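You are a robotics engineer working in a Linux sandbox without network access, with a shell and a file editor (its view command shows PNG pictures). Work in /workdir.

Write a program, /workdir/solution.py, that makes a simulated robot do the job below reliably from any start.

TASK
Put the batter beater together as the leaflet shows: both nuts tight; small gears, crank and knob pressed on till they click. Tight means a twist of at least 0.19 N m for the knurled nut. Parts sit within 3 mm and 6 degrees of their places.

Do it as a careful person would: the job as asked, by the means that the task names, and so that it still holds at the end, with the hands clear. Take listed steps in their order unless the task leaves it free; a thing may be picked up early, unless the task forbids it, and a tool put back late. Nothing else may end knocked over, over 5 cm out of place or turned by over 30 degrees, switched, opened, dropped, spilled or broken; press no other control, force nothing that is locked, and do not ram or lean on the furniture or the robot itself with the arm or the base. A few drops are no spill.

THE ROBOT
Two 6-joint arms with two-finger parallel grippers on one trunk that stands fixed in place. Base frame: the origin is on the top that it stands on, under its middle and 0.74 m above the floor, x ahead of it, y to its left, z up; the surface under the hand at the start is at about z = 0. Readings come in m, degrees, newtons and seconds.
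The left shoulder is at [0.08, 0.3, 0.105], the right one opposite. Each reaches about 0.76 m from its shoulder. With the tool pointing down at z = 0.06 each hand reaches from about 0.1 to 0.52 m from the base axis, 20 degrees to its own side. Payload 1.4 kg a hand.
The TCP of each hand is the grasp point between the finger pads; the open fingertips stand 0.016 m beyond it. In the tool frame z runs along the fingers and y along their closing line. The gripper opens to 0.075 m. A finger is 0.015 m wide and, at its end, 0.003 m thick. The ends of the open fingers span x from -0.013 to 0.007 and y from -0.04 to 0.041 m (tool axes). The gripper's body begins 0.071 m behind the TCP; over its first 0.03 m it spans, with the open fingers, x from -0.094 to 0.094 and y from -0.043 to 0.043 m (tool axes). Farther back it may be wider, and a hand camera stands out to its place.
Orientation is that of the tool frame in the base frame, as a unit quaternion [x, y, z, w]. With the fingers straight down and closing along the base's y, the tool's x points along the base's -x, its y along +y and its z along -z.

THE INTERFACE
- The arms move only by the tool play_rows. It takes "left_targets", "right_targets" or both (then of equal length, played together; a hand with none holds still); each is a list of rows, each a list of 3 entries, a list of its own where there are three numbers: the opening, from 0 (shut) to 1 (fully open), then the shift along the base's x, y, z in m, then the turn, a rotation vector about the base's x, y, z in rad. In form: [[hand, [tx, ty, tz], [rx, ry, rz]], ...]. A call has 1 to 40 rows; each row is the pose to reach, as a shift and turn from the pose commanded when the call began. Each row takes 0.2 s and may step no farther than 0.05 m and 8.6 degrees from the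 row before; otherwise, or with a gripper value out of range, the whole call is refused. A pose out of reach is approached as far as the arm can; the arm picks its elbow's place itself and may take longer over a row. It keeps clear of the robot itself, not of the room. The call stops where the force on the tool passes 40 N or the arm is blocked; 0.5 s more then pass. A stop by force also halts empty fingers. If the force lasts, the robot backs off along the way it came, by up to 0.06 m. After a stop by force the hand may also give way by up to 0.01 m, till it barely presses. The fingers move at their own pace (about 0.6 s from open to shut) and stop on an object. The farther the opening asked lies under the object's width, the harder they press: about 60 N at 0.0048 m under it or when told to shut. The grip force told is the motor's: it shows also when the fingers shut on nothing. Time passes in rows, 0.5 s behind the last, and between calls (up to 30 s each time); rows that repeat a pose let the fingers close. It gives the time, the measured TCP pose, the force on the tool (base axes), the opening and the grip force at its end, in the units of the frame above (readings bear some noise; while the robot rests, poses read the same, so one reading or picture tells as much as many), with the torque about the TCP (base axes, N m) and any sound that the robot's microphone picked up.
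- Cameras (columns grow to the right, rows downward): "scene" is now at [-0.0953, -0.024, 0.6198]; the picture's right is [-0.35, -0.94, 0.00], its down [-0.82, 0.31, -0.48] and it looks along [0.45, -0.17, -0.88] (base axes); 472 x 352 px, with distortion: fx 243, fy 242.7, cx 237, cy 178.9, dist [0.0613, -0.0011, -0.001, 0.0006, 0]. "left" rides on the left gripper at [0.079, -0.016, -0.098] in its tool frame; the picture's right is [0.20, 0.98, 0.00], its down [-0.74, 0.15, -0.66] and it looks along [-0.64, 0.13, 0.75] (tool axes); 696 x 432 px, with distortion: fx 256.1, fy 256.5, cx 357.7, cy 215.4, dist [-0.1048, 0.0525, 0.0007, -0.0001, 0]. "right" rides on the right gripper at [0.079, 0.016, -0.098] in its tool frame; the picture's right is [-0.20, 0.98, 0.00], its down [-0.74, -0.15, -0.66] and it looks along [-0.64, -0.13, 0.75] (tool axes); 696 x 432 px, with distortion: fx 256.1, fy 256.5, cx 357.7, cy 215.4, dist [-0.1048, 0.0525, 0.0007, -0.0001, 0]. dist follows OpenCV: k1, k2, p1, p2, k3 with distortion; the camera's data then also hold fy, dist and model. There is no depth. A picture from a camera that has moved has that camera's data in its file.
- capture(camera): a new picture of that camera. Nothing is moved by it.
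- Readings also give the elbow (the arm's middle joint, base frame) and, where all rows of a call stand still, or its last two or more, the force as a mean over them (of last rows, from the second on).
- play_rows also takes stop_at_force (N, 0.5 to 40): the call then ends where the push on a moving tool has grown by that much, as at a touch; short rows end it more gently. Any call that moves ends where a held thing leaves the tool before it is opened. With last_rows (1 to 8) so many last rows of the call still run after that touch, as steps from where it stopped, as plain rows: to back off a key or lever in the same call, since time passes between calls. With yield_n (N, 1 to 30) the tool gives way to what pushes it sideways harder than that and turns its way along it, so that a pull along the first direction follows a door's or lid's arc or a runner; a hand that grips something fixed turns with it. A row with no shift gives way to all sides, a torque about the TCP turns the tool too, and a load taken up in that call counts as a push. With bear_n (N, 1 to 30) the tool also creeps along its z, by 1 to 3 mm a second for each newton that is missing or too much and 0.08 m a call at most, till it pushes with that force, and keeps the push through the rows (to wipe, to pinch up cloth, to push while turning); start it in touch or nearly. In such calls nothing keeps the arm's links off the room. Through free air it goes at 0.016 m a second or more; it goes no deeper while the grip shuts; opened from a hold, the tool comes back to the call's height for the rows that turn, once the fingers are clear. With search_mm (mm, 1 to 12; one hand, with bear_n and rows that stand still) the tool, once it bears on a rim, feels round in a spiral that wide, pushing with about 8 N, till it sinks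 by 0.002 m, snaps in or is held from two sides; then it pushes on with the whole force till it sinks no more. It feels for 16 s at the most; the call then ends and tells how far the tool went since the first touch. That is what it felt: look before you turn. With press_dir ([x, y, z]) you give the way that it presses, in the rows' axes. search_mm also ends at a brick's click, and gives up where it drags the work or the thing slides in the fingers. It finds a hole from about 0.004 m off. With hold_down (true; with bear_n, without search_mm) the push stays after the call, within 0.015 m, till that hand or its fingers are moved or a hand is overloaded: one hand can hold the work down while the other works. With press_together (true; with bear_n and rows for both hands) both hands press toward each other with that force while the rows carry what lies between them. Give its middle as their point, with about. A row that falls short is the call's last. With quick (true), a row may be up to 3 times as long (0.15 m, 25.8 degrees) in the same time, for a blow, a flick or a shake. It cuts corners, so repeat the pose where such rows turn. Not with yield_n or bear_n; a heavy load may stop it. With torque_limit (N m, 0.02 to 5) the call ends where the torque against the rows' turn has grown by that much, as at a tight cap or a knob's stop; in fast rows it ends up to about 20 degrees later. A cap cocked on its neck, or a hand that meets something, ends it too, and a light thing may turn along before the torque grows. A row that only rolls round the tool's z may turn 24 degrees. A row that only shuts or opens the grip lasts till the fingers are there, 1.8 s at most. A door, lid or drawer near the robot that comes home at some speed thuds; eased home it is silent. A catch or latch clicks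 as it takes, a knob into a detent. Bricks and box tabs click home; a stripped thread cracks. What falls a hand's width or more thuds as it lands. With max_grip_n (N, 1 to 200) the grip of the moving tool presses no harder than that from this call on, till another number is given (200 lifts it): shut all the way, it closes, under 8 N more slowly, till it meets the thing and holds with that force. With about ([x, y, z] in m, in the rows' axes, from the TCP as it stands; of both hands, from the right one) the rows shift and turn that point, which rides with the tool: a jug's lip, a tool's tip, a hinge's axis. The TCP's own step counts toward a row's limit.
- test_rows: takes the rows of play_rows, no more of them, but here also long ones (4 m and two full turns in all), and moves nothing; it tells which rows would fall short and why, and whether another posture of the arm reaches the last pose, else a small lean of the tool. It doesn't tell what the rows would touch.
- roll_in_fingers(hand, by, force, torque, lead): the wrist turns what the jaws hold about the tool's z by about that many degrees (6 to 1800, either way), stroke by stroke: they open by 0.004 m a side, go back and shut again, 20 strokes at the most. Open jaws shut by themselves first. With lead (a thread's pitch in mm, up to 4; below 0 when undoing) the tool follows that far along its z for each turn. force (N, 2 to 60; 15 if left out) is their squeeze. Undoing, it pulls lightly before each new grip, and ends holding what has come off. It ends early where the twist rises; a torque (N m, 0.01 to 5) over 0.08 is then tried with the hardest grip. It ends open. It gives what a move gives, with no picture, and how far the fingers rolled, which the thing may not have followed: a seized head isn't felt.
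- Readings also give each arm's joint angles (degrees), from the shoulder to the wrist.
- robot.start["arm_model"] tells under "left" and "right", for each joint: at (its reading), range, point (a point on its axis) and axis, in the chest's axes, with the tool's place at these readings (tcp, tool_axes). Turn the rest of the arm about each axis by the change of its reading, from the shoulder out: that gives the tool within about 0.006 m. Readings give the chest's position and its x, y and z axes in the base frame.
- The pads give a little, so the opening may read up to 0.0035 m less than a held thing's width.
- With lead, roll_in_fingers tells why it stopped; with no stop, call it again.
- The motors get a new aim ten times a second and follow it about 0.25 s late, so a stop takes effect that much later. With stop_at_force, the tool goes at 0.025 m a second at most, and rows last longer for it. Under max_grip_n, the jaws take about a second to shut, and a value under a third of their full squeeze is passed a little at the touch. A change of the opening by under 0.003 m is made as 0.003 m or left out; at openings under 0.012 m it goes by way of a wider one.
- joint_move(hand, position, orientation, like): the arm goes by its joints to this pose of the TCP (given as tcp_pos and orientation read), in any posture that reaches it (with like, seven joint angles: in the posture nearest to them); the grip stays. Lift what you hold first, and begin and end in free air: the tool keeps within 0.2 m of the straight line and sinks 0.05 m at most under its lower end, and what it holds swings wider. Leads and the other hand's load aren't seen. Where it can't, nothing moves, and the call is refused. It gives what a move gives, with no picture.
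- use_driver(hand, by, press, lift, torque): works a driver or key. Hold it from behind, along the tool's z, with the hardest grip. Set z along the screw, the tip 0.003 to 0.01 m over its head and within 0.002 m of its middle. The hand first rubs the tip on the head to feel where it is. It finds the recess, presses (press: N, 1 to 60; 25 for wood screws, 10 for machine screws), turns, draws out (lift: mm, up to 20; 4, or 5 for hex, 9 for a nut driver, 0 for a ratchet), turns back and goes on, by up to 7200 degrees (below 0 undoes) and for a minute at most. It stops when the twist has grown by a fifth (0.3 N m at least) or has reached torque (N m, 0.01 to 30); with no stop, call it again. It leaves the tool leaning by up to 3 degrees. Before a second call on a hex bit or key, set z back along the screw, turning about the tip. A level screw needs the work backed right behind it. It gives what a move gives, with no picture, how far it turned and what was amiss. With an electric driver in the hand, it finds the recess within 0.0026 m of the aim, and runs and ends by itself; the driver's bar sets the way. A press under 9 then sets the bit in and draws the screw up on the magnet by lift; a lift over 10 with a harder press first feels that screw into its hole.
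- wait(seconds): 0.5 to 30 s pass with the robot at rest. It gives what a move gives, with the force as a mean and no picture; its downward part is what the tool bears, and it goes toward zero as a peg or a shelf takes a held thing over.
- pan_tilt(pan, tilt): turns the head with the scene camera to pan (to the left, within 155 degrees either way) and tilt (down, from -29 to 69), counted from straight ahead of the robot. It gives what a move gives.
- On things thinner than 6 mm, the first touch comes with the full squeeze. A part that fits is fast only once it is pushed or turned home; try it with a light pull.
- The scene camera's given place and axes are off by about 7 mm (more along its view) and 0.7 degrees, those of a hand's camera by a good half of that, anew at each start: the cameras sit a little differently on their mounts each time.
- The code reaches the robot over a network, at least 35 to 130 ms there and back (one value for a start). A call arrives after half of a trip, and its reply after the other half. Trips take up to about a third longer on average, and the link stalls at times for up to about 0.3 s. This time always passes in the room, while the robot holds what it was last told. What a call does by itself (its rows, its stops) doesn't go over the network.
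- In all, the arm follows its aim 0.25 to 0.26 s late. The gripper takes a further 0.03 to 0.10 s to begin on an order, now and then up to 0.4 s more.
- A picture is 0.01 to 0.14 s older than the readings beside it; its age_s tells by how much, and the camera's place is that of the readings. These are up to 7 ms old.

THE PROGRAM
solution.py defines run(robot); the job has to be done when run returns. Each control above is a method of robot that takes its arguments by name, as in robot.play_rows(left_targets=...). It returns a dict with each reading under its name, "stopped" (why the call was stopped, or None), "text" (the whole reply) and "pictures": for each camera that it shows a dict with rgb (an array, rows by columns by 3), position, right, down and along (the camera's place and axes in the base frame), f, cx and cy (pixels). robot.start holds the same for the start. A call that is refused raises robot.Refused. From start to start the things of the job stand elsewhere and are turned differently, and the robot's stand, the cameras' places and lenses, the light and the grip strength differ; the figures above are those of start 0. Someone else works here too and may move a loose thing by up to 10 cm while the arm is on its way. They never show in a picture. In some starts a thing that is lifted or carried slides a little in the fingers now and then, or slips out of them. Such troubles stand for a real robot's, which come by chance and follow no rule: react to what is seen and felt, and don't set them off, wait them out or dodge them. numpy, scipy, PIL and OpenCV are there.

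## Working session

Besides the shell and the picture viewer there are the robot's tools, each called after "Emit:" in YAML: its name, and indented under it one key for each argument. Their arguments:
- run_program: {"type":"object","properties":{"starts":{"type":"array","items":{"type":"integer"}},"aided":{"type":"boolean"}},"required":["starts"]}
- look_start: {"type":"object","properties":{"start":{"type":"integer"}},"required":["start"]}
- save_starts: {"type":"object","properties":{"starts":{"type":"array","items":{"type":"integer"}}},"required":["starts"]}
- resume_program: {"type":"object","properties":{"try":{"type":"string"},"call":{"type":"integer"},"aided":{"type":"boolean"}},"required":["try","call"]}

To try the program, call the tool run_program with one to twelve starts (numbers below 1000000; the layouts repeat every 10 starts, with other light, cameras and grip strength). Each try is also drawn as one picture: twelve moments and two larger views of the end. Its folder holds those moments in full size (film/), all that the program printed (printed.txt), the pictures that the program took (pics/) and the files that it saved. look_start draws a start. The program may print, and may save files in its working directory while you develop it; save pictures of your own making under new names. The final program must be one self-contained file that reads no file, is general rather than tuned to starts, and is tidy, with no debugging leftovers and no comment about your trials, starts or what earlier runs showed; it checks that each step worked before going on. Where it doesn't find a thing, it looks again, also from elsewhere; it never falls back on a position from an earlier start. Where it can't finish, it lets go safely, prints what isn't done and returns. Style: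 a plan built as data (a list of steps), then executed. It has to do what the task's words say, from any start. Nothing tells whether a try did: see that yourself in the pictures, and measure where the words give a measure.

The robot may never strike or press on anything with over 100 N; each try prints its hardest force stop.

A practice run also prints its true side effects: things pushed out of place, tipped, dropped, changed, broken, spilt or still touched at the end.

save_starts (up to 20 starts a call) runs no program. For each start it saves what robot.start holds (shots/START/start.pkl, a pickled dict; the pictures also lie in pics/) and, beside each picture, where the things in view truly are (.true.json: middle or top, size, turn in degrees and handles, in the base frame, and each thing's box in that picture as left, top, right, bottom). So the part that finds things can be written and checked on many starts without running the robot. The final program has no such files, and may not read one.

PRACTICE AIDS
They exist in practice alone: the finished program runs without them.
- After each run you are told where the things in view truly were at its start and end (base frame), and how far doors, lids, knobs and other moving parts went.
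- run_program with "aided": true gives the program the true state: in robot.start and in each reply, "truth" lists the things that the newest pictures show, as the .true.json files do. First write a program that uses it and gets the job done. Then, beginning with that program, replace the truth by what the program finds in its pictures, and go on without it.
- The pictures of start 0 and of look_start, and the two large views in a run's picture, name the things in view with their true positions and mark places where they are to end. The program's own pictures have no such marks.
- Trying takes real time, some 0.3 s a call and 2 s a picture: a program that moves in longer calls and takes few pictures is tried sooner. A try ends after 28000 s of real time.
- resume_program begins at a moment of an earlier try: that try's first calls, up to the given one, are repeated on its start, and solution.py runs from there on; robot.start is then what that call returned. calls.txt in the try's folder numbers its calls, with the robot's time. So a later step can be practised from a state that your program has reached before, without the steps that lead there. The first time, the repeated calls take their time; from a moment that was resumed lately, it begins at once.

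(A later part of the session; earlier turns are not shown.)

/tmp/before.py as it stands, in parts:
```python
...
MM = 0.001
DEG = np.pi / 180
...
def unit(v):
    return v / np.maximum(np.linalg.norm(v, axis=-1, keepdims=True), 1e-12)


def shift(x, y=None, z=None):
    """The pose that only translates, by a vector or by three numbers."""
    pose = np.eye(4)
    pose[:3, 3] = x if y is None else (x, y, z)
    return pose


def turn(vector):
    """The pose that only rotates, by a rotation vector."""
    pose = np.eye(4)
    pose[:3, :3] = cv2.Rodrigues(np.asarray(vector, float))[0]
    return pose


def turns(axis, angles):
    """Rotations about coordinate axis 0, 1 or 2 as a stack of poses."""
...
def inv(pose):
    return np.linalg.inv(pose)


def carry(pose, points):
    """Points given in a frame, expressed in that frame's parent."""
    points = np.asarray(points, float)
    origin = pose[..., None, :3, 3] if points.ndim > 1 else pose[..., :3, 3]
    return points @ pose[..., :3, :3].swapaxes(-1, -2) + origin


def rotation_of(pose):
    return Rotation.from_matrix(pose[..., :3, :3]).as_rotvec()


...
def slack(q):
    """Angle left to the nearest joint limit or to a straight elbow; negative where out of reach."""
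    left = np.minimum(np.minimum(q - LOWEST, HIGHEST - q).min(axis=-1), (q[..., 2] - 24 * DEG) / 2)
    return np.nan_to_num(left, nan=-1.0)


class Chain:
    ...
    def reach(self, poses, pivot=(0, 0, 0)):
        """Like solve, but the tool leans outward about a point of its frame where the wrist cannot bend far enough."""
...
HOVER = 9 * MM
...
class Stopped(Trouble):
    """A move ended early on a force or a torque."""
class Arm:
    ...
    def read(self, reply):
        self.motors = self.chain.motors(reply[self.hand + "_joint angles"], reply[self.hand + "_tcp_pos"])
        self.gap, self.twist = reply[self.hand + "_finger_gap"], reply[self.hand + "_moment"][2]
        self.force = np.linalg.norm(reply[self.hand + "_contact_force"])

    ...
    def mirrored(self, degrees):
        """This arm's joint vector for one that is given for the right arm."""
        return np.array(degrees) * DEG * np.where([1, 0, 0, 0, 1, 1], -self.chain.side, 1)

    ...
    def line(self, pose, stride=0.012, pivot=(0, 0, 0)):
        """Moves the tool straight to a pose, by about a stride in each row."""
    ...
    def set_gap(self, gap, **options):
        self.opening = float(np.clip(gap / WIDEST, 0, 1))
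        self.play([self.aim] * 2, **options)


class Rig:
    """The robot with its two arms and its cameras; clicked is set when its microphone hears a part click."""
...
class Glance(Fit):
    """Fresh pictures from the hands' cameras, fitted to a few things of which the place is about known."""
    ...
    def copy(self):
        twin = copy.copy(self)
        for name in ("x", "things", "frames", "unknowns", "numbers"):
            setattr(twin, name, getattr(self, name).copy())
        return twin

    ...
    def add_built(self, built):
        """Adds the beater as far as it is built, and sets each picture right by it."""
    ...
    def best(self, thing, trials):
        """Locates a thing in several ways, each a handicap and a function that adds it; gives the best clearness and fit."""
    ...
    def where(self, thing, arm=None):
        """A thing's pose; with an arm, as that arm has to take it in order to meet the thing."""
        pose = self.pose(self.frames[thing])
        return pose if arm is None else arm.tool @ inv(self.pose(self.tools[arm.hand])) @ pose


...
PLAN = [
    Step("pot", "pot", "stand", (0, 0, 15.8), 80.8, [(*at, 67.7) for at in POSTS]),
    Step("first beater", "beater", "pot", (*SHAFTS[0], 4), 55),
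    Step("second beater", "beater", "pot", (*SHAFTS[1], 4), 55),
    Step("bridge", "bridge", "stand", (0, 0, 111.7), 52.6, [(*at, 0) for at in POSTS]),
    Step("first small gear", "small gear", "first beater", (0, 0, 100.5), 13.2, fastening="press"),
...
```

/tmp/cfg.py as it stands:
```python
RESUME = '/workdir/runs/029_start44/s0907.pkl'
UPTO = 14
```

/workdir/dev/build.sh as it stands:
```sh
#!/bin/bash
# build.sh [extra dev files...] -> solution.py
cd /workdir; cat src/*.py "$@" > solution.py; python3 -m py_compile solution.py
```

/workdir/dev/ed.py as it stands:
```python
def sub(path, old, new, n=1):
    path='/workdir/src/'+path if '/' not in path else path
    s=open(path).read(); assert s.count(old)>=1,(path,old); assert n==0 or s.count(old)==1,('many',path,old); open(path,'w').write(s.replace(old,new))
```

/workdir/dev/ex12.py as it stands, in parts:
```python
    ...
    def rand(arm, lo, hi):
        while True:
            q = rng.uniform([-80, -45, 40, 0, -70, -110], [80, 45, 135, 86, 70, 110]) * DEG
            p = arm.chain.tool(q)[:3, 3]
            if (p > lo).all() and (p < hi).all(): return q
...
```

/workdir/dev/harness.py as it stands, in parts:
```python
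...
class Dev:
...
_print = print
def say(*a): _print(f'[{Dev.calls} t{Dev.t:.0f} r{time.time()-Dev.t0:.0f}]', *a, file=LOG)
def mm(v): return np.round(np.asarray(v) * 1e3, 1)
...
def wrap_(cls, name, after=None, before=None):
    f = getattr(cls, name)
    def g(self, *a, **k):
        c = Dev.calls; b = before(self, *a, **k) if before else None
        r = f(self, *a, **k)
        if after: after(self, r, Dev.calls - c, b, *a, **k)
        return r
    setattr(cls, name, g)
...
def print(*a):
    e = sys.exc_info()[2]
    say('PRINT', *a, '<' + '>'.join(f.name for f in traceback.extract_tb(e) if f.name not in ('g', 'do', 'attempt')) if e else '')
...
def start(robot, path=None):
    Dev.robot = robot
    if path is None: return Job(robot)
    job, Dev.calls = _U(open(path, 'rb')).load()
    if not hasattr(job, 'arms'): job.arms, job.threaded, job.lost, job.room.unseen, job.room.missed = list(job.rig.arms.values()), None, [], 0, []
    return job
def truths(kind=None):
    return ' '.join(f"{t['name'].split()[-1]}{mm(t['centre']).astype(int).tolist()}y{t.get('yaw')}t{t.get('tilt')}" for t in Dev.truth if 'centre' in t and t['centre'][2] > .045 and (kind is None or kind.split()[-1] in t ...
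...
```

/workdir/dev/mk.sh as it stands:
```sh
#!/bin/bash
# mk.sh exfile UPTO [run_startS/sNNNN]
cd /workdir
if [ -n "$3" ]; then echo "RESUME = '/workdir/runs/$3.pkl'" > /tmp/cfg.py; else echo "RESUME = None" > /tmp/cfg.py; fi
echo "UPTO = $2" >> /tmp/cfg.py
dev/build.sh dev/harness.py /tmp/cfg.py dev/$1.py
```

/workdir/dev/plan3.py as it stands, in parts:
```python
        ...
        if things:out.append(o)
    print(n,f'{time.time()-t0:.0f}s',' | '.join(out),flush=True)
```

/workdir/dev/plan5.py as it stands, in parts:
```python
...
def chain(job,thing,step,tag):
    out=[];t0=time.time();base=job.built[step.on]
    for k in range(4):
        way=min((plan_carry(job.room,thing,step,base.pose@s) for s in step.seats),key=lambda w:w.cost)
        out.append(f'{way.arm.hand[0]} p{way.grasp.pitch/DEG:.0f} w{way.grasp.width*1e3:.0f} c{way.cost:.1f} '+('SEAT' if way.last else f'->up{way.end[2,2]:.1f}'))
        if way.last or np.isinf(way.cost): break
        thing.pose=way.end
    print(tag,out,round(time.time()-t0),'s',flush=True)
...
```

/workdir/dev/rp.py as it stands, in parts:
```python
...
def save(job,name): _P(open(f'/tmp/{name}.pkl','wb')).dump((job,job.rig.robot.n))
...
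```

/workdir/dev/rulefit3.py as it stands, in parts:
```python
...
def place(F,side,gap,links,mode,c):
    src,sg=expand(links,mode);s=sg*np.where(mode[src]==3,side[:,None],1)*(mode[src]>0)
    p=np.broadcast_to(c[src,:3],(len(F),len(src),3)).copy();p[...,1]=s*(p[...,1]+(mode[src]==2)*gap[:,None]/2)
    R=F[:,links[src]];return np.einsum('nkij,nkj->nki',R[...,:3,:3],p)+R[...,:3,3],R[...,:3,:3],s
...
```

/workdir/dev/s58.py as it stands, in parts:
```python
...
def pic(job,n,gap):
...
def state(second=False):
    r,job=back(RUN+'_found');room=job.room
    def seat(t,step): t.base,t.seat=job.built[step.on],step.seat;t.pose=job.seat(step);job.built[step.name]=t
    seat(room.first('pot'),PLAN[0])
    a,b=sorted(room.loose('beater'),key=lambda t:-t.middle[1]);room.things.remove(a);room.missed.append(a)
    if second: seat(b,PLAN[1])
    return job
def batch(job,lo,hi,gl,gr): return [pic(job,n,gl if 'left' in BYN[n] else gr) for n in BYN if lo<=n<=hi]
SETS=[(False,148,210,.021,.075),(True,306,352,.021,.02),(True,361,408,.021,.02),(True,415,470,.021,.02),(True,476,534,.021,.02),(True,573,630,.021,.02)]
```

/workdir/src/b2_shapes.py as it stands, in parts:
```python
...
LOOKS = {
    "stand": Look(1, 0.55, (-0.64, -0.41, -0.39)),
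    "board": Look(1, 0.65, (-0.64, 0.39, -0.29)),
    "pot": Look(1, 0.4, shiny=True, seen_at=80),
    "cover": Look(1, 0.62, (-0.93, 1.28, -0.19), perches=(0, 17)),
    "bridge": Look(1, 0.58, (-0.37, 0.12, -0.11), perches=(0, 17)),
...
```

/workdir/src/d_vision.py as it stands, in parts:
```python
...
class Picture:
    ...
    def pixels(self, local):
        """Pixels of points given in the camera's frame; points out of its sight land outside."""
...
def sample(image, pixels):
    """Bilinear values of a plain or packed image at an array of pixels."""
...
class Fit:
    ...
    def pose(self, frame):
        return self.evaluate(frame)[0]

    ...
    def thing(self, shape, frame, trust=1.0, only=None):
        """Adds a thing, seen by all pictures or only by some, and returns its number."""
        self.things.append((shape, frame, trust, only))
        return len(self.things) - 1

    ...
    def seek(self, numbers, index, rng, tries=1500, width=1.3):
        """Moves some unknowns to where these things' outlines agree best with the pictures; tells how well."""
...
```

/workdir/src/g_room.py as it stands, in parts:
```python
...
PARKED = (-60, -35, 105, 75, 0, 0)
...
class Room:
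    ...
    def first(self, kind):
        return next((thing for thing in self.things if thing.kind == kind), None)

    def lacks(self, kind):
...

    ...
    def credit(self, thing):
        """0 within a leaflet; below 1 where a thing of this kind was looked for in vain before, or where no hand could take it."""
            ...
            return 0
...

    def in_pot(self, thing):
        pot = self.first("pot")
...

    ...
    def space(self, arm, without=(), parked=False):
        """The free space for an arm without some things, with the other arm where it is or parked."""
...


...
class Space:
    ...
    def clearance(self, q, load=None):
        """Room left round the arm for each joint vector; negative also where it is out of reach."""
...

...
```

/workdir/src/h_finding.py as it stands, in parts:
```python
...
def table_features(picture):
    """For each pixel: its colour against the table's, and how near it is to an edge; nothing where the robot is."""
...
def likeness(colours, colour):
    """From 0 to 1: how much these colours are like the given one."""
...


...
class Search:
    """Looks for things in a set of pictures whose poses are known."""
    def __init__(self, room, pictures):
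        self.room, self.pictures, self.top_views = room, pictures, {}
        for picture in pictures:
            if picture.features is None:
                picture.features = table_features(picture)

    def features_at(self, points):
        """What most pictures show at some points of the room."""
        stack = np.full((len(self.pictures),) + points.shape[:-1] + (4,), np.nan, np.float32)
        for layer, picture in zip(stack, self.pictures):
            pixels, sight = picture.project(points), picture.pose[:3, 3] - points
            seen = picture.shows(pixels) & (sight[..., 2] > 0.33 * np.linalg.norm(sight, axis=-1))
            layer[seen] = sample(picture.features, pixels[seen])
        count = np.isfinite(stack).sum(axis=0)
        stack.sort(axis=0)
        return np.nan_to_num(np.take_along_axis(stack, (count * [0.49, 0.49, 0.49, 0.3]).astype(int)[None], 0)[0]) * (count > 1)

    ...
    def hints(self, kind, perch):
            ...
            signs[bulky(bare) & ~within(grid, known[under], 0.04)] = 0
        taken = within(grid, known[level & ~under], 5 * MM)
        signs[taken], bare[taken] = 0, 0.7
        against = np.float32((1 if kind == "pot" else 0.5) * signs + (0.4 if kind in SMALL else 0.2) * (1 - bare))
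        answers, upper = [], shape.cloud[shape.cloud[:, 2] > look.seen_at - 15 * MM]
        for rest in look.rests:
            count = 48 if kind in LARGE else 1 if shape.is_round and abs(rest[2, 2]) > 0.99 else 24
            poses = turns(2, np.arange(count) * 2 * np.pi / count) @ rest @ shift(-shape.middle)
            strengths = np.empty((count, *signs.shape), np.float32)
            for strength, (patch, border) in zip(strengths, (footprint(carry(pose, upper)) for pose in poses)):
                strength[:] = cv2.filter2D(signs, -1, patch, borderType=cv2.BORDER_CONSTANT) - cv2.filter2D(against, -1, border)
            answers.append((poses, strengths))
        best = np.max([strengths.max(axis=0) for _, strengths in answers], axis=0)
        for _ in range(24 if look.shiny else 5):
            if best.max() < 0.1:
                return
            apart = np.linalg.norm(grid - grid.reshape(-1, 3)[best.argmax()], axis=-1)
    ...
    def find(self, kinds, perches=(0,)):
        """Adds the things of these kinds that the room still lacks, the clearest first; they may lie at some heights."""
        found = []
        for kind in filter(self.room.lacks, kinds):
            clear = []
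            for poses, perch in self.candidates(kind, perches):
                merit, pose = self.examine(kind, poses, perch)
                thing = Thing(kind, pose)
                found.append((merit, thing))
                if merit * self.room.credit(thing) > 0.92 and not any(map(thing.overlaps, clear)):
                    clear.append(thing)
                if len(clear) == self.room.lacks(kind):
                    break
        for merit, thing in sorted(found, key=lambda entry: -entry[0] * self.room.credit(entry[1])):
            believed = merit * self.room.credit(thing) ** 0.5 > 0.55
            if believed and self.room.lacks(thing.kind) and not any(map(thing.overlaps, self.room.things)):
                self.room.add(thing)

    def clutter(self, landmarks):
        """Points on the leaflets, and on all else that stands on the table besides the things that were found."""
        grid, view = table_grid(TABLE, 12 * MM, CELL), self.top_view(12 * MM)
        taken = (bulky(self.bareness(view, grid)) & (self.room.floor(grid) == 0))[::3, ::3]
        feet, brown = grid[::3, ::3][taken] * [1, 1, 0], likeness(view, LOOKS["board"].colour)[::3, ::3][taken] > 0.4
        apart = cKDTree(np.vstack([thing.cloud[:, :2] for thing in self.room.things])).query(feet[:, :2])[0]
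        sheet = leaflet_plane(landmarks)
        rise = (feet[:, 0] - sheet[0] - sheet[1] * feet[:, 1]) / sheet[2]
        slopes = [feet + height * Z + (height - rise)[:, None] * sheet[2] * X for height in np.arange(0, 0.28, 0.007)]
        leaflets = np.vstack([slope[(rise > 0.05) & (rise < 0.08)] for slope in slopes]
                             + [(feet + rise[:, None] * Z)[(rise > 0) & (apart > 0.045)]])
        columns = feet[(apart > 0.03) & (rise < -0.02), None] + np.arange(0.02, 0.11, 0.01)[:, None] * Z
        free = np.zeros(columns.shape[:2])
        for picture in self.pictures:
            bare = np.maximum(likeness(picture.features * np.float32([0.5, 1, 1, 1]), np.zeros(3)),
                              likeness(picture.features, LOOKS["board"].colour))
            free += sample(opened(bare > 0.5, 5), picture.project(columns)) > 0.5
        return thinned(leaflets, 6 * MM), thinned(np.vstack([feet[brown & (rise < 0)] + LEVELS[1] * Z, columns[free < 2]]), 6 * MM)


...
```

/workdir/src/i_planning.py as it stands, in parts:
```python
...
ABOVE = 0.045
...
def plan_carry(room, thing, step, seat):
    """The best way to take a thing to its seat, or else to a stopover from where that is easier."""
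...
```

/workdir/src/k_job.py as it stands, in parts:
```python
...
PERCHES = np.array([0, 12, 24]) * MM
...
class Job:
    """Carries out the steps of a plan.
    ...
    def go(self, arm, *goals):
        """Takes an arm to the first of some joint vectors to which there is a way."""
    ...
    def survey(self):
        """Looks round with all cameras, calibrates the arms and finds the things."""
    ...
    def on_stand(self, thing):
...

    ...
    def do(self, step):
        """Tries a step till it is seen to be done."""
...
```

```bash
cd /workdir; grep -v "^   pot 0.[012]" /tmp/b.txt; cat > /tmp/e2.py <<'E'
from ed import sub
sub('src/h_finding.py','believed = merit * self.room.credit(thing) ** 0.5 > 0.55','believed = merit * self.room.credit(thing) ** 0.5 > (0.45 if thing.kind == "pot" else 0.55)')
sub('src/h_finding.py','picture.features = table_features(picture)','picture.features = np.float16(table_features(picture))')
sub('src/h_finding.py','layer[seen] = sample(picture.features, pixels[seen])','''if seen.any():
                layer[seen] = sample(np.float32(picture.features), pixels[seen])''')
sub('src/h_finding.py','''            bare = np.maximum(likeness(picture.features * np.float32([0.5, 1, 1, 1]), np.zeros(3)),
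                              likeness(picture.features, LOOKS["board"].colour))
''','''            features = np.float32(picture.features)
            bare = np.maximum(likeness(features * np.float32([0.5, 1, 1, 1]), np.zeros(3)), likeness(features, LOOKS["board"].colour))
''')
sub('src/h_finding.py','np.empty((count, *signs.shape), np.float32)','np.empty((count, *signs.shape), np.float16)')
E
dev/py /tmp/e2.py; python3 - <<'E'
import numpy as np,time,cv2
a=np.float16(np.random.rand(432,696,4));t=time.time()
for _ in range(20): np.float32(a)
print((time.time()-t)/20)
s=np.float16(np.random.rand(48,320,680));t=time.time();s.max(axis=0);print(time.time()-t)
E
cat dev/harness.py | head -120
```

```text
0.003104555606842041
0.03964972496032715


# ================================================================ DEV HARNESS
import os, pickle, time, sys, traceback
np.set_printoptions(precision=2, suppress=True, linewidth=200)
LOG = open('log.txt', 'w', buffering=1)
class Dev:
    calls = 0; t = 0; truth = {}; n = 0; t0 = time.time(); rec = []; tag = ''
_print = print
def say(*a): _print(f'[{Dev.calls} t{Dev.t:.0f} r{time.time()-Dev.t0:.0f}]', *a, file=LOG)
def mm(v): return np.round(np.asarray(v) * 1e3, 1)
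def dev6(P): return f'{mm(P[:3,3])} {np.round(rotation_of(P)/DEG,1)}'
_call = Rig.call
def call(self, control, **a):
    Dev.calls += 1
    r = _call(self, control, **a)
    Dev.t = r.get('time_s', Dev.t)
    if control not in ('capture', 'test_rows'): Dev.last = r
    if r.get('truth'): Dev.truth = r['truth']
    if control == 'test_rows' and 'short' in r['text']: say('TEST', r['text'][:150])
    if control not in ('capture', 'test_rows'):
        odd = [l for l in r['text'].splitlines() if not l.startswith(('left_', 'right_', 'left joints', 'right joints', 'time_s', 'chest', 'head'))]
        odd = ' / '.join(odd)
        if odd != getattr(Dev, 'odd', ''): say('TEXT', control, odd[:600])
        Dev.odd = odd
    return r
Rig.call = call
_play = Arm.play
def play(self, path, **o):
    q0, a0, b = self.motors, self.aim, self.droop(self.q)
    try: return _play(self, path, **o)
    finally: Dev.rec.append((Dev.calls, self.hand, q0, a0, np.array(path), b, self.motors, self.gap, self.load and self.load.kind))
Arm.play = play
def wrap_(cls, name, after=None, before=None):
    f = getattr(cls, name)
    def g(self, *a, **k):
        c = Dev.calls; b = before(self, *a, **k) if before else None
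        r = f(self, *a, **k)
        if after: after(self, r, Dev.calls - c, b, *a, **k)
        return r
    setattr(cls, name, g)
wrap_(Arm, 'poise', lambda s, r, n, b, pose, pts, tol: say(f'  poise {n}x miss {mm(b)} -> {mm(s.miss(pose, pts))} h {mm((carry(s.tool, pts) - carry(pose, pts))[:, 2])} bias {s.bias/DEG}'),
      lambda s, pose, pts, tol: s.miss(pose, pts))
wrap_(Arm, 'dip', lambda s, r, n, b, pt, h, *a: say(f'  dip {n}x left {mm(carry(s.tool, pt)[2] - h)} dq {(s.q - b)/DEG}'), lambda s, pt, h, *a: s.q)
wrap_(Arm, 'rub', lambda s, r, n, b, pose, pt, *a: say(f'  rub {a} off {mm(carry(s.tool, pt) - carry(pose, pt))}'))
wrap_(Arm, 'push', lambda s, r, n, b, pt, f, *t: say(f'  push {f} {t} moved {mm(carry(s.tool, pt) - b)} F {Dev.last[s.hand+"_contact_force"]} M {Dev.last[s.hand+"_moment"]}'), lambda s, pt, *a: carry(s.tool, pt))
wrap_(Job, 'take', lambda s, r, n, b, way, thing: say(f'  took gap {mm(way.arm.gap)} N {Dev.last[way.arm.hand+"_grip_force"]} off {dev6(thing.grip @ way.grasp.pose)}'),
      lambda s, way, thing: say(f'TAKE {thing.kind} {way.arm.hand} p{way.grasp.pitch/DEG:.0f} w{mm(way.grasp.width)} c{way.cost:.1f} at {mm(thing.middle)} up {thing.pose[2,2]:.2f}'))
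wrap_(Arm, 'holds', lambda s, r, n, b: r or say('  NOT HELD gap', mm(s.gap)))
wrap_(Job, 'look_for', lambda s, r, n, b, kinds, *a: say('  LOOKED', n, 'calls; lacks', [k for k in LOOKS if s.room.lacks(k)], [(t.kind, mm(t.middle).tolist(), round(t.pose[2, 2], 2)) for k in kinds for t in s.room.loose(k)]), lambda s, kinds, *a: say('LOOK FOR', kinds, a))
wrap_(Job, 'attempt', before=lambda s, step: say('STEP', step.name))
def print(*a):
    e = sys.exc_info()[2]
    say('PRINT', *a, '<' + '>'.join(f.name for f in traceback.extract_tb(e) if f.name not in ('g', 'do', 'attempt')) if e else '')
wrap_(Job, 'put_down', before=lambda s, arm, pose: say('PUT DOWN', dev6(pose)))
wrap_(Job, 'height', lambda s, r, n, b, arm, step, seat: say(f'  height {mm(r)} of {mm(step.travel)}', dev6(inv(seat) @ arm.tool @ arm.load.grip)))
wrap_(Job, 'lower', lambda s, r, n, b, *a: s.height(*a))
wrap_(Job, 'press', lambda s, r, n, b, *a: s.height(*a))
wrap_(Job, 'is_home', lambda s, r, n, b, step: say('CHECK', step.name, r, dev6(inv(s.seat(step)) @ s.threaded.pose), truths(step.kind)[:120]))
def nuts(): return ' '.join(f"z{t['centre'][2]*1e3:.0f} y{t.get('yaw')} t{t.get('tilt')}" for t in Dev.truth if ('nut' in t['name'] and t['centre'][2] > .1) or 'stand' in t['name'])
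wrap_(Job, 'gauge', lambda s, r, n, b, step, *a: step.kind == 'nut' and say(f'  nut h {mm(r[0])} twist before {b} {nuts()}'), lambda s, *a: getattr(Dev, 'tw', None))
wrap_(Job, 'tighten', lambda s, r, n, b, arm, path: say('  TIGHTEN', r, n, 'calls, last', arm.twist, 'gap', mm(arm.gap)))
wrap_(Job, 'stroke', lambda s, r, n, b, *a: say(f'  stroke {r[-1]/DEG:.0f}'))
wrap_(Arm, 'set_gap', before=lambda s, *a, **k: setattr(Dev, 'tw', Dev.last[s.hand + '_moment'][2] if hasattr(Dev, 'last') else None))
def overlay(fit, picture, points, size=420):
    views = fit.views; fit.views = [v for v in views if v[0] is picture]
    tr = list(fit.trace(range(len(fit.things)))); fit.views = views
    px = picture.project(points); c = (px.min(0) + px.max(0)) / 2; h = max(np.ptp(px, axis=0).max() / 2 + 30, 55); h = min(h, 350)
    s = size / (2 * h); x0, y0 = c - h
    i = cv2.warpAffine(np.ascontiguousarray(picture.rgb[..., ::-1]), np.array([[s, 0, -x0 * s], [0, s, -y0 * s]]), (size, size), flags=cv2.INTER_CUBIC)
    i = (255 * (i / 255.) ** .8).astype(np.uint8)
    for t in tr:
        for p, r in zip(t['pixels'], t['rows']):
            cv2.circle(i, tuple(int(v) for v in (p - [x0, y0]) * s * 16), 12, (0, 255, 0) if t['thing'] == len(fit.things) - 1 else (255, 0, 255), -1, cv2.LINE_AA, 4)
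    return np.ascontiguousarray(i[::-1, ::-1])
_locate = Glance.locate
def locate(self, thing):
    t0 = time.process_time(); c = _locate(self, thing); Dev.n += 1
    pts = np.vstack([carry(self.where(thing), thing.shape.sparse), self.focus.data])
    ims = [overlay(self, p, pts) for p, _ in self.views]
    name = f'g{Dev.calls:04d}_{thing.kind.replace(" ", "")}'
    while os.path.exists(name + '.jpg'): name += '_'
    im = np.hstack(ims); cv2.putText(im, f'{name} {c:.2f}', (3, 14), 0, .5, (0, 255, 255), 1); cv2.imwrite(name + '.jpg', im)
    k = [f for f in self.frames[thing] if isinstance(f, tuple)][-1]; m = self.motion(k)
    cams = ' '.join(f"{p.camera[0]}{mm(self.pose(f)[:3,3] - (self.rig.chains[p.camera].tool(p.joints[p.camera]) @ self.rig.chains[p.camera].mount)[:3,3])}" for p, f in self.views)
    others = ' '.join(f'{t.kind[:3]}{self.clearness(t):.2f}' for t in self.numbers if t is not thing)
    say(f'  glance {thing.kind} {c:.2f} moved {mm(m[:3])} {np.round(m[3:]/DEG,1)} cams {cams} | {others}')
    return c
Glance.locate = locate
class _P(pickle.Pickler):
    def persistent_id(self, o):
        if o is Dev.robot: return ('robot', 0)
        if isinstance(o, Shape): return ('shape', next(k for k, v in SHAPES.items() if v is o))
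        if isinstance(o, Step): return ('step', o.name)
        if isinstance(o, type) and o.__module__ == Shape.__module__: return ('class', o.__name__)
class _U(pickle.Unpickler):
    def persistent_load(self, p):
        return Dev.robot if p[0] == 'robot' else SHAPES[p[1]] if p[0] == 'shape' else globals()[p[1]] if p[0] == 'class' else next(s for s in PLAN if s.name == p[1])
def save(job, tag=''):
    with open(f's{Dev.calls:04d}.pkl', 'wb') as f: _P(f).dump((job, Dev.calls))
    pickle.dump(Dev.rec, open('rec.pkl', 'wb')); say('SAVED', tag)
def start(robot, path=None):
    Dev.robot = robot
    if path is None: return Job(robot)
    job, Dev.calls = _U(open(path, 'rb')).load()
    if not hasattr(job, 'arms'): job.arms, job.threaded, job.lost, job.room.unseen, job.room.missed = list(job.rig.arms.values()), None, [], 0, []
    return job
def truths(kind=None):
    return ' '.join(f"{t['name'].split()[-1]}{mm(t['centre']).astype(int).tolist()}y{t.get('yaw')}t{t.get('tilt')}" for t in Dev.truth if 'centre' in t and t['centre'][2] > .045 and (kind is None or kind.split()[-1] in t['name']))
import fcntl, ctypes, gc
def _slot(*a):
    while True:
        for k in range(4):
            f = open(f'/tmp/slot{k}', 'a')
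            try: fcntl.flock(f, fcntl.LOCK_EX | fcntl.LOCK_NB); Dev.slot = f; return
            except OSError: f.close()
        import select; select.select([], [], [], 1)
def _free(*a):
    gc.collect(); ctypes.CDLL('libc.so.6').malloc_trim(0)
    if getattr(Dev, 'slot', None): Dev.slot.close(); Dev.slot = None
```

```bash
cd /workdir; cat > /tmp/t61.py <<'E'
from s58 import *
def trial(job,thing,step):
    room=job.room;t0=time.time()
    way=plan_carry(room,thing,step,job.seat(step));out=f'cost {way.cost:.1f} last {way.last} {way.arm.hand} pitch {way.grasp.pitch/DEG:.0f} place {mm(way.grasp.place[2])}'
    if np.isfinite(way.cost):
        arm=way.arm;pose=thing.pose@way.relabel;tool=pose@way.grasp.pose
        q=arm.chain.reach(shift(2*ABOVE*Z)@tool);arm.motors=arm.aim=q;arm.gap=way.grasp.width;thing.grip=inv(way.grasp.pose);arm.load=thing;arm.grasp=way.grasp
        goal=arm.chain.reach(shift((step.travel+1.5*HOVER)*Z)@way.end@inv(thing.grip));sp=room.space(arm)
        w=sp.way(goal);out+=f' slack {slack(q)/DEG:.0f} clear {mm(sp.clearance(np.array([q,goal]),arm.carried))} way {None if w is None else len(w)}'
        arm.load=thing.grip=None;arm.motors=arm.aim=arm.mirrored(PARKED)
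    print('  ',out,f'{time.time()-t0:.0f}s',flush=True)
second=bool(int(sys.argv[1]))
job=state(second);room=job.room;pot=room.first('pot')
P=batch(job,*SETS[int(second)][1:]);t0=time.time();Search(room,P).find(['beater'],PERCHES if not second else (0,));print('search',time.time()-t0)
b=room.things[-1];print(b.kind,mm(carry(inv(pot.pose),b.middle)),room.in_pot(b),job.on_stand(b))
step=PLAN[2 if second else 1];base=b.pose.copy();trial(job,b,step)
n={False:231,True:251}[second];p=pic(job,n,.02);g=Glance(job.rig,[p],[carry(b.pose,[0,0,.083])]);g.add_built(list(job.built.values()))
c,g=g.best(b,[(h,functools.partial(Glance.add_lying,thing=b,doubt=d*MM)) for d,h in ((2,0),(5,.05),(11,.15))]);print('glance',c,mm(g.where(b)[:3,3]-b.pose[:3,3]))
for a in (45,90,135,180,225,270,315):
    b.pose=pot.pose@turns(2,a*DEG)@inv(pot.pose)@base;print(a,end='');trial(job,b,step)
E
(RUN=033_start58 dev/py /tmp/t61.py 1 > /tmp/a.txt 2>&1 &) ; RUN=033_start58 dev/py /tmp/t61.py 0; sleep 3; cat /tmp/a.txt
```

```text
Traceback (most recent call last):
  File "/tmp/t61.py", line 14, in <module>
    P=batch(job,*SETS[int(second)][1:]);t0=time.time();Search(room,P).find(['beater'],PERCHES if not second else (0,));print('search',time.time()-t0)
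                                                       ~~~~~~~~~~~~~~~~~~~^^^^^^^^^^^^^^^^^^^^^^^^^^^^^^^^^^^^^^^^^^^^
  File "src", line 1679, in find
  File "src", line 1321, in credit
AttributeError: 'Room' object has no attribute 'leaflets'
Traceback (most recent call last):
  File "/tmp/t61.py", line 14, in <module>
    P=batch(job,*SETS[int(second)][1:]);t0=time.time();Search(room,P).find(['beater'],PERCHES if not second else (0,));print('search',time.time()-t0)
                                                       ~~~~~~~~~~~~~~~~~~~^^^^^^^^^^^^^^^^^^^^^^^^^^^^^^^^^^^^^^^^^^^^
  File "src", line 1679, in find
  File "src", line 1321, in credit
AttributeError: 'Room' object has no attribute 'leaflets'
```

```bash
cd /workdir; for i in $(seq 60); do pgrep -f t60.py >/dev/null || break; sleep 2; done; grep -v "^   pot 0.[012]" /tmp/b.txt; sed -n 120,140p dev/harness.py; (RUN=033_start58 dev/py /tmp/t61.py 1 > /tmp/a.txt 2>&1 &) ; RUN=033_start58 dev/py /tmp/t61.py 0; for i in $(seq 60); do pgrep -f t61.py >/dev/null || break; sleep 2; done; cat /tmp/a.txt
```

```text
start 46
job 48
   __init__: anon peak 170 now 116 t 5
   by_landmarks: anon peak 236 now 236 t 4
   find: anon peak 396 now 356 t 8
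   pot 0.67 [242.1 485.   37.4] 1.0 [0.35, 0.35]
   find: anon peak 415 now 376 t 44
   by_things: anon peak 376 now 376 t 4
   beater 0.77 [468.7 147.6  56.6] 1.0 [0.35, 0.32, 0.11, 0.13, 0.15, 0.18]
   beater 0.8 [470.7 257.3  56.7] 1.0 [0.37, 0.33, 0.13, 0.16, 0.14, 0.16]
   beater 0.76 [468.8 147.5  56.5] 1.0 [0.36, 0.31, 0.14, 0.18, 0.08, 0.1]
   beater 0.76 [468.8 147.5  56.5] 1.0 [0.36, 0.31, 0.09, 0.06, 0.14, 0.19]
   beater 0.8 [470.7 257.3  56.6] 1.0 [0.37, 0.33, 0.13, 0.16, 0.14, 0.19]
   beater 0.8 [470.7 257.3  56.7] 1.0 [0.37, 0.33, 0.1, 0.06, 0.08, 0.07]
   beater 0.8 [470.8 257.3  56.7] 1.0 [0.37, 0.33, 0.1, 0.08, 0.1, 0.07]
   find: anon peak 421 now 362 t 92
   by_things: anon peak 362 now 362 t 8
   clutter: anon peak 376 now 376 t 2
   survey: anon peak 376 now 376 t 172
lacks []
lacks []
after plan 376 376
    if getattr(Dev, 'slot', None): Dev.slot.close(); Dev.slot = None
wrap_(Calibration, '__init__', before=_slot); wrap_(Job, 'survey', _free); wrap_(Job, 'look_for', _free)
Rig.clicked = False; Job.tight = False
search 133.62368845939636
beater [-3.2 37.6 53.9] True True
   cost 2.1 last True left pitch 70 place 83.0 slack 26 clear [33.3 10.6] way 1 3s
glance 1.0271767524410937 [ 0.4  0.1 -0.1]
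45   cost 2.2 last True left pitch 70 place 83.0 slack 12 clear [31.7 10.6] way 1 3s
90   cost 4.0 last True left pitch -50 place 104.0 slack 1 clear [35.  10.6] way 1 3s
135   cost 3.5 last True left pitch 20 place 104.0 slack 1 clear [35.  10.6] way 2 3s
180   cost 2.8 last True left pitch -30 place 83.0 slack 1 clear [33.5 10.6] way 2 3s
225   cost 2.7 last True left pitch -30 place 83.0 slack 8 clear [31.7 10.6] way 1 3s
270   cost 2.9 last True left pitch 60 place 83.0 slack 20 clear [33.  10.6] way 1 3s
315   cost 2.2 last True left pitch 60 place 83.0 slack 16 clear [34.4 10.6] way 1 3s
search 39.47128176689148
beater [-4.  37.5 55.4] True True
   cost 1.9 last True left pitch 60 place 83.0 slack 15 clear [27.8 10.6] way 1 2s
glance 1.3026126471562873 [ 1.4  0.4 -0.8]
45   cost 2.0 last True left pitch 60 place 83.0 slack 2 clear [32.  10.6] way 1 2s
90   cost 3.4 last True left pitch 70 place 104.0 slack 1 clear [28.6 10.6] way 1 2s
135   cost 2.9 last True left pitch 30 place 104.0 slack 1 clear [15.1 10.6] way 1 3s
180   cost 2.2 last True left pitch -30 place 83.0 slack 1 clear [ 0.7 10.6] way 2 2s
225   cost 2.0 last True left pitch -30 place 83.0 slack 12 clear [ 0.9 10.6] way 2 3s
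270   cost 3.0 last True left pitch 50 place 104.0 slack 1 clear [ 1.2 10.6] way 2 3s
315   cost 2.4 last True left pitch 50 place 83.0 slack 8 clear [13.5 10.6] way 1 3s
```

```bash
cd /workdir; cat > dev/ex19.py <<'E'
_thread = Job.thread
def thread(self, arm, step):
    if Dev.drop == step.name:
        Dev.drop = None
        thing, rng, pot = arm.load, Dev.rng, self.built['pot']
        for _ in range(30):
            spot = np.array([-0.008 if 'second' in step.name else 0, 0, 0.085]) + np.array([0.012, 0.032, 0]) * rng.uniform(-1, 1, 3)
            if 'second' in step.name: spot[0] -= 0.012
            lean = turn(rng.uniform(12, 28) * DEG * unit(rng.standard_normal(3) * [1, 1, 0]))
            pose = pot.pose @ shift(spot) @ lean @ inv(pot.pose) @ shift(pot.pose[:3, 3] - self.seat(step)[:3, 3]) @ self.seat(step)
            goal = arm.chain.reach(pose @ inv(thing.grip))
            if abs(spot[1]) > 0.014 and self.room.space(arm).clearance(goal[None], arm.carried)[0] > 3 * MM: break
        self.go(arm, goal)
        say('DROP', step.name, 'at', mm(spot), np.round(rotation_of(lean) / DEG))
        arm.set_gap(arm.gap + 20 * MM); arm.line(shift(0.02 * Z) @ arm.tool); arm.set_gap(0)
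        raise Stopped('staged drop')
    return _thread(self, arm, step)
Job.thread = thread
wrap_(Job, 'look_for', lambda s, r, n, b, kinds, *a: say('  TRUTH', truths('beater'), truths('pot')))
_call2 = Rig.call
def call2(self, control, **a):
    if time.time() - Dev.t0 > 1900: raise RuntimeError('out of time')
    return _call2(self, control, **a)
Rig.call = call2
def run(robot):
    job = start(robot, RESUME)
    Dev.rng = np.random.default_rng(int(robot.start['pictures']['scene']['rgb'].sum()))
    with open('/tmp/ex19_count', 'a+') as f:
        fcntl.flock(f, fcntl.LOCK_EX); f.write('x'); f.flush(); f.seek(0); upto = 2 + len(f.read()) % 2
    Dev.drop = PLAN[upto - 1].name
    try:
        job.survey(); say('lacks', [k for k in LOOKS if job.room.lacks(k)], 'drop', Dev.drop)
        for step in PLAN[:upto]:
            job.do(step); save(job, step.name)
        _print('all done', upto)
    except Exception:
        say(traceback.format_exc()); save(job); _print('failed', upto)
E
rm -f /tmp/ex19_count; cp -r src src_034; dev/mk.sh ex19 3
```

```text
(no output)
```

Emit:
run_program:
  starts: [57,58,53,54,56]
  aided: true

```text
start 57: the program ran to its end; ended at 530 s after 262 calls; force stops 0; side effects: none; picture: runs/036_start57/film.png
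truly, at the start (base frame, m): beater stand middle [0.324, 0.128, 0.082], turned -88.0 degrees; beating pot middle [0.279, 0.458, 0.043], turned -62.0 degrees; gear bridge middle [0.432, 0.355, 0.029], turned -90.0 degrees; drive gear middle [0.145, 0.042, 0.023], turned 47.0 degrees; gear cover middle [0.508, 0.355, 0.021], turned -90.0 degrees; wire beater middle [0.457, -0.03, 0.065], turned -117.0 degrees; spacer sleeve middle [0.469, -0.214, 0.019], turned -16.0 degrees; wire beater middle [0.301, -0.145, 0.065], turned 110.0 degrees; spacer sleeve middle [0.178, -0.24, 0.011], turned 51.0 degrees; crank arm middle [0.139, 0.127, 0.009], turned 154.0 degrees; crank knob middle [0.295, -0.229, 0.017], turned -118.0 degrees; small gear middle [0.219, 0.025, 0.009], turned -66.0 degrees; knurled nut middle [0.434, 0.216, 0.006], turned 7.0 degrees; small gear middle [0.414, -0.272, 0.009], turned -120.0 degrees; knurled nut middle [0.123, -0.117, 0.006], turned -168.0 degrees; plate rest middle [0.47, 0.355, 0.009], turned -90.0 degrees
truly, at the end (base frame, m): beater stand middle [0.324, 0.128, 0.082], turned -88.0 degrees; beating pot middle [0.324, 0.128, 0.059], turned -88.0 degrees; gear bridge middle [0.432, 0.355, 0.029], turned -90.0 degrees; drive gear middle [0.145, 0.042, 0.023], turned 47.0 degrees; gear cover middle [0.508, 0.355, 0.021], turned -90.0 degrees; wire beater middle [0.322, 0.16, 0.077], turned -74.0 degrees; spacer sleeve middle [0.469, -0.214, 0.019], turned -16.0 degrees; wire beater middle [0.325, 0.095, 0.077], turned 121.0 degrees; spacer sleeve middle [0.178, -0.24, 0.011], turned 51.0 degrees; crank arm middle [0.139, 0.127, 0.009], turned 154.0 degrees; crank knob middle [0.295, -0.229, 0.017], turned -118.0 degrees; small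 gear middle [0.219, 0.025, 0.009], turned -66.0 degrees; knurled nut middle [0.434, 0.216, 0.006], turned 7.0 degrees; small gear middle [0.414, -0.272, 0.009], turned -120.0 degrees; knurled nut middle [0.123, -0.117, 0.006], turned -168.0 degrees; beater parts board middle [0.373, -0.118, 0.018], turned -90.0 degrees
all done 3

start 58: the program ran to its end; ended at 654 s after 330 calls; force stops 0; side effects: none; picture: runs/036_start58/film.png
truly, at the start (base frame, m): beater stand middle [0.318, 0.24, 0.082], turned -90.0 degrees; beating pot middle [0.218, 0.493, 0.043], turned 148.0 degrees; gear bridge middle [0.432, 0.455, 0.029], turned -90.0 degrees; drive gear middle [0.15, 0.033, 0.023], turned -37.0 degrees; gear cover middle [0.508, 0.455, 0.021], turned -90.0 degrees; wire beater middle [0.457, 0.275, 0.057], turned 69.0 degrees; spacer sleeve middle [0.214, 0.259, 0.011], turned 162.0 degrees; wire beater middle [0.459, 0.166, 0.057], turned 8.0 degrees; spacer sleeve middle [0.205, 0.321, 0.011], turned -13.0 degrees; crank arm middle [0.187, -0.175, 0.009], turned 76.0 degrees; crank knob middle [0.36, 0.108, 0.012], turned 73.0 degrees; small gear middle [0.474, -0.178, 0.009], turned -46.0 degrees; knurled nut middle [0.3, 0.002, 0.014], turned -39.0 degrees; small gear middle [0.297, -0.199, 0.009], turned -94.0 degrees; knurled nut middle [0.615, -0.079, 0.006], turned -55.0 degrees; long divider middle [0.373, -0.365, 0.051], turned -90.0 degrees
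truly, at the end (base frame, m): beater stand middle [0.318, 0.24, 0.082], turned -90.0 degrees; beating pot middle [0.319, 0.24, 0.059], turned 90.0 degrees; gear bridge middle [0.432, 0.455, 0.029], turned -90.0 degrees; drive gear middle [0.15, 0.033, 0.023], turned -37.0 degrees; gear cover middle [0.508, 0.455, 0.021], turned -90.0 degrees; wire beater middle [0.336, 0.227, 0.035], turned -112.0 degrees; spacer sleeve middle [0.214, 0.259, 0.011], turned 162.0 degrees; wire beater middle [0.459, 0.166, 0.057], turned 8.0 degrees; spacer sleeve middle [0.205, 0.321, 0.011], turned -13.0 degrees; crank arm middle [0.187, -0.175, 0.009], turned 76.0 degrees; crank knob middle [0.36, 0.108, 0.012], turned 73.0 degrees; small gear middle [0.474, -0.178, 0.009], turned -46.0 degrees; knurled nut middle [0.3, 0.002, 0.014], turned -39.0 degrees; small gear middle [0.297, -0.199, 0.009], turned -94.0 degrees; knurled nut middle [0.615, -0.079, 0.006], turned -55.0 degrees; leaflet middle [0.645, 0.189, 0.133], turned -90.0 degrees
failed 2

start 53: the program ran to its end; ended at 509 s after 241 calls; force stops 0; side effects: none; picture: runs/036_start53/film.png
truly, at the start (base frame, m): beater stand middle [0.214, 0.025, 0.082], turned 14.0 degrees; beating pot middle [0.263, 0.284, 0.043], turned 103.0 degrees; gear bridge middle [0.432, 0.205, 0.029], turned -90.0 degrees; drive gear middle [0.575, -0.344, 0.023], turned 75.0 degrees; gear cover middle [0.508, 0.205, 0.021], turned -90.0 degrees; wire beater middle [0.149, -0.119, 0.057], turned -126.0 degrees; spacer sleeve middle [0.409, 0.018, 0.011], turned 77.0 degrees; wire beater middle [0.319, -0.173, 0.065], turned -34.0 degrees; spacer sleeve middle [0.122, -0.256, 0.011], turned -73.0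 degrees; crank arm middle [0.219, -0.437, 0.009], turned 29.0 degrees; crank knob middle [0.175, -0.249, 0.012], turned -72.0 degrees; small gear middle [0.428, -0.372, 0.017], turned 21.0 degrees; knurled nut middle [0.487, -0.051, 0.006], turned 0.0 degrees; small gear middle [0.366, -0.36, 0.017], turned 57.0 degrees; knurled nut middle [0.412, -0.329, 0.014], turned -76.0 degrees; beater parts board middle [0.373, -0.268, 0.018], turned -90.0 degrees
truly, at the end (base frame, m): beater stand middle [0.214, 0.025, 0.082], turned 14.0 degrees; beating pot middle [0.214, 0.024, 0.059], turned -166.0 degrees; gear bridge middle [0.432, 0.205, 0.029], turned -90.0 degrees; drive gear middle [0.575, -0.344, 0.023], turned 75.0 degrees; gear cover middle [0.508, 0.205, 0.021], turned -90.0 degrees; wire beater middle [0.149, -0.119, 0.057], turned -126.0 degrees; spacer sleeve middle [0.409, 0.018, 0.011], turned 77.0 degrees; wire beater middle [0.183, 0.017, 0.077], turned 74.0 degrees; spacer sleeve middle [0.122, -0.256, 0.011], turned -73.0 degrees; crank knob middle [0.175, -0.249, 0.012], turned -72.0 degrees; small gear middle [0.428, -0.372, 0.017], turned 21.0 degrees; knurled nut middle [0.487, -0.051, 0.006], turned 0.0 degrees; small gear middle [0.366, -0.36, 0.017], turned 57.0 degrees; knurled nut middle [0.412, -0.329, 0.014], turned -76.0 degrees; plate rest middle [0.47, 0.205, 0.009], turned -90.0 degrees; leaflet middle [0.65, -0.037, 0.133], turned -91.0 degrees
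all done 2

start 54: the program ran to its end; ended at 672 s after 359 calls; force stops 0; side effects: none; picture: runs/036_start54/film.png
truly, at the start (base frame, m): beater stand middle [0.199, 0.12, 0.082], turned 174.0 degrees; beating pot middle [0.26, 0.44, 0.043], turned -102.0 degrees; gear bridge middle [0.328, 0.252, 0.012], turned 177.0 degrees; drive gear middle [0.42, -0.234, 0.028], turned -175.0 degrees; gear cover middle [0.508, 0.355, 0.021], turned -90.0 degrees; wire beater middle [0.592, -0.194, 0.057], turned -84.0 degrees; spacer sleeve middle [0.129, -0.02, 0.011], turned 79.0 degrees; wire beater middle [0.487, 0.095, 0.057], turned -156.0 degrees; spacer sleeve middle [0.481, -0.209, 0.019], turned 131.0 degrees; crank arm middle [0.284, -0.166, 0.017], turned -60.0 degrees; crank knob middle [0.416, 0.022, 0.012], turned 115.0 degrees; small gear middle [0.17, -0.32, 0.009], turned 105.0 degrees; knurled nut middle [0.487, 0.026, 0.006], turned -28.0 degrees; small gear middle [0.502, -0.118, 0.017], turned 147.0 degrees; knurled nut middle [0.079, -0.035, 0.006], turned 53.0 degrees; plate rest middle [0.47, 0.355, 0.009], turned -90.0 degrees
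truly, at the end (base frame, m): beater stand middle [0.199, 0.12, 0.082], turned 174.0 degrees; beating pot middle [0.199, 0.119, 0.059], turned 174.0 degrees; gear bridge middle [0.328, 0.252, 0.012], turned 177.0 degrees; drive gear middle [0.42, -0.234, 0.028], turned -175.0 degrees; gear cover middle [0.508, 0.355, 0.021], turned -90.0 degrees; wire beater middle [0.193, 0.146, 0.053], turned 2.0 degrees; spacer sleeve middle [0.129, -0.02, 0.011], turned 79.0 degrees; wire beater middle [0.167, 0.122, 0.077], turned 160.0 degrees; spacer sleeve middle [0.481, -0.209, 0.019], turned 131.0 degrees; crank arm middle [0.284, -0.166, 0.017], turned -60.0 degrees; crank knob middle [0.416, 0.022, 0.012], turned 115.0 degrees; small gear middle [0.17, -0.32, 0.009], turned 105.0 degrees; knurled nut middle [0.487, 0.026, 0.006], turned -28.0 degrees; small gear middle [0.502, -0.118, 0.017], turned 147.0 degrees; knurled nut middle [0.079, -0.035, 0.006], turned 53.0 degrees; short divider middle [0.288, -0.444, 0.051], turned 0.0 degrees
failed 3

start 56: the program ran to its end; ended at 830 s after 409 calls; force stops 0; side effects: none; picture: runs/036_start56/film.png
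truly, at the start (base frame, m): beater stand middle [0.268, -0.064, 0.082], turned 70.0 degrees; beating pot middle [0.253, 0.203, 0.043], turned -99.0 degrees; gear bridge middle [0.43, 0.157, 0.028], turned 90.0 degrees; drive gear middle [0.438, -0.18, 0.023], turned -29.0 degrees; gear cover middle [0.496, 0.081, 0.021], turned -94.0 degrees; wire beater middle [0.465, -0.577, 0.015], turned -169.0 degrees; spacer sleeve middle [0.256, -0.489, 0.008], turned 5.0 degrees; wire beater middle [0.399, -0.335, 0.065], turned 38.0 degrees; spacer sleeve middle [0.521, -0.155, 0.011], turned -165.0 degrees; crank arm middle [0.466, -0.107, 0.009], turned 163.0 degrees; crank knob middle [0.483, -0.444, 0.02], turned 5.0 degrees; small gear middle [0.38, -0.275, 0.017], turned 157.0 degrees; knurled nut middle [0.488, -0.382, 0.014], turned -179.0 degrees; knurled nut middle [0.274, -0.554, 0.006], turned -132.0 degrees; beater parts board middle [0.373, -0.368, 0.018], turned -90.0 degrees; plate rest middle [0.458, 0.083, 0.009], turned -94.0 degrees
truly, at the end (base frame, m): beater stand middle [0.268, -0.064, 0.082], turned 70.0 degrees; beating pot middle [0.267, -0.064, 0.059], turned -110.0 degrees; gear bridge middle [0.43, 0.157, 0.028], turned 90.0 degrees; drive gear middle [0.438, -0.18, 0.023], turned -29.0 degrees; gear cover middle [0.496, 0.081, 0.021], turned -94.0 degrees; wire beater middle [0.225, -0.043, 0.076], turned -135.0 degrees; spacer sleeve middle [0.256, -0.489, 0.008], turned 5.0 degrees; wire beater middle [0.278, -0.033, 0.077], turned 81.0 degrees; crank arm middle [0.466, -0.107, 0.009], turned 163.0 degrees; crank knob middle [0.483, -0.444, 0.02], turned 5.0 degrees; small gear middle [0.38, -0.275, 0.017], turned 157.0 degrees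; knurled nut middle [0.488, -0.382, 0.014], turned -179.0 degrees; small gear middle [0.177, -0.404, 0.009], turned -12.0 degrees; knurled nut middle [0.274, -0.554, 0.006], turned -132.0 degrees; short divider middle [0.288, -0.652, 0.051], turned 0.0 degrees; beater parts board middle [0.373, -0.368, 0.018], turned -90.0 degrees
failed 3
```

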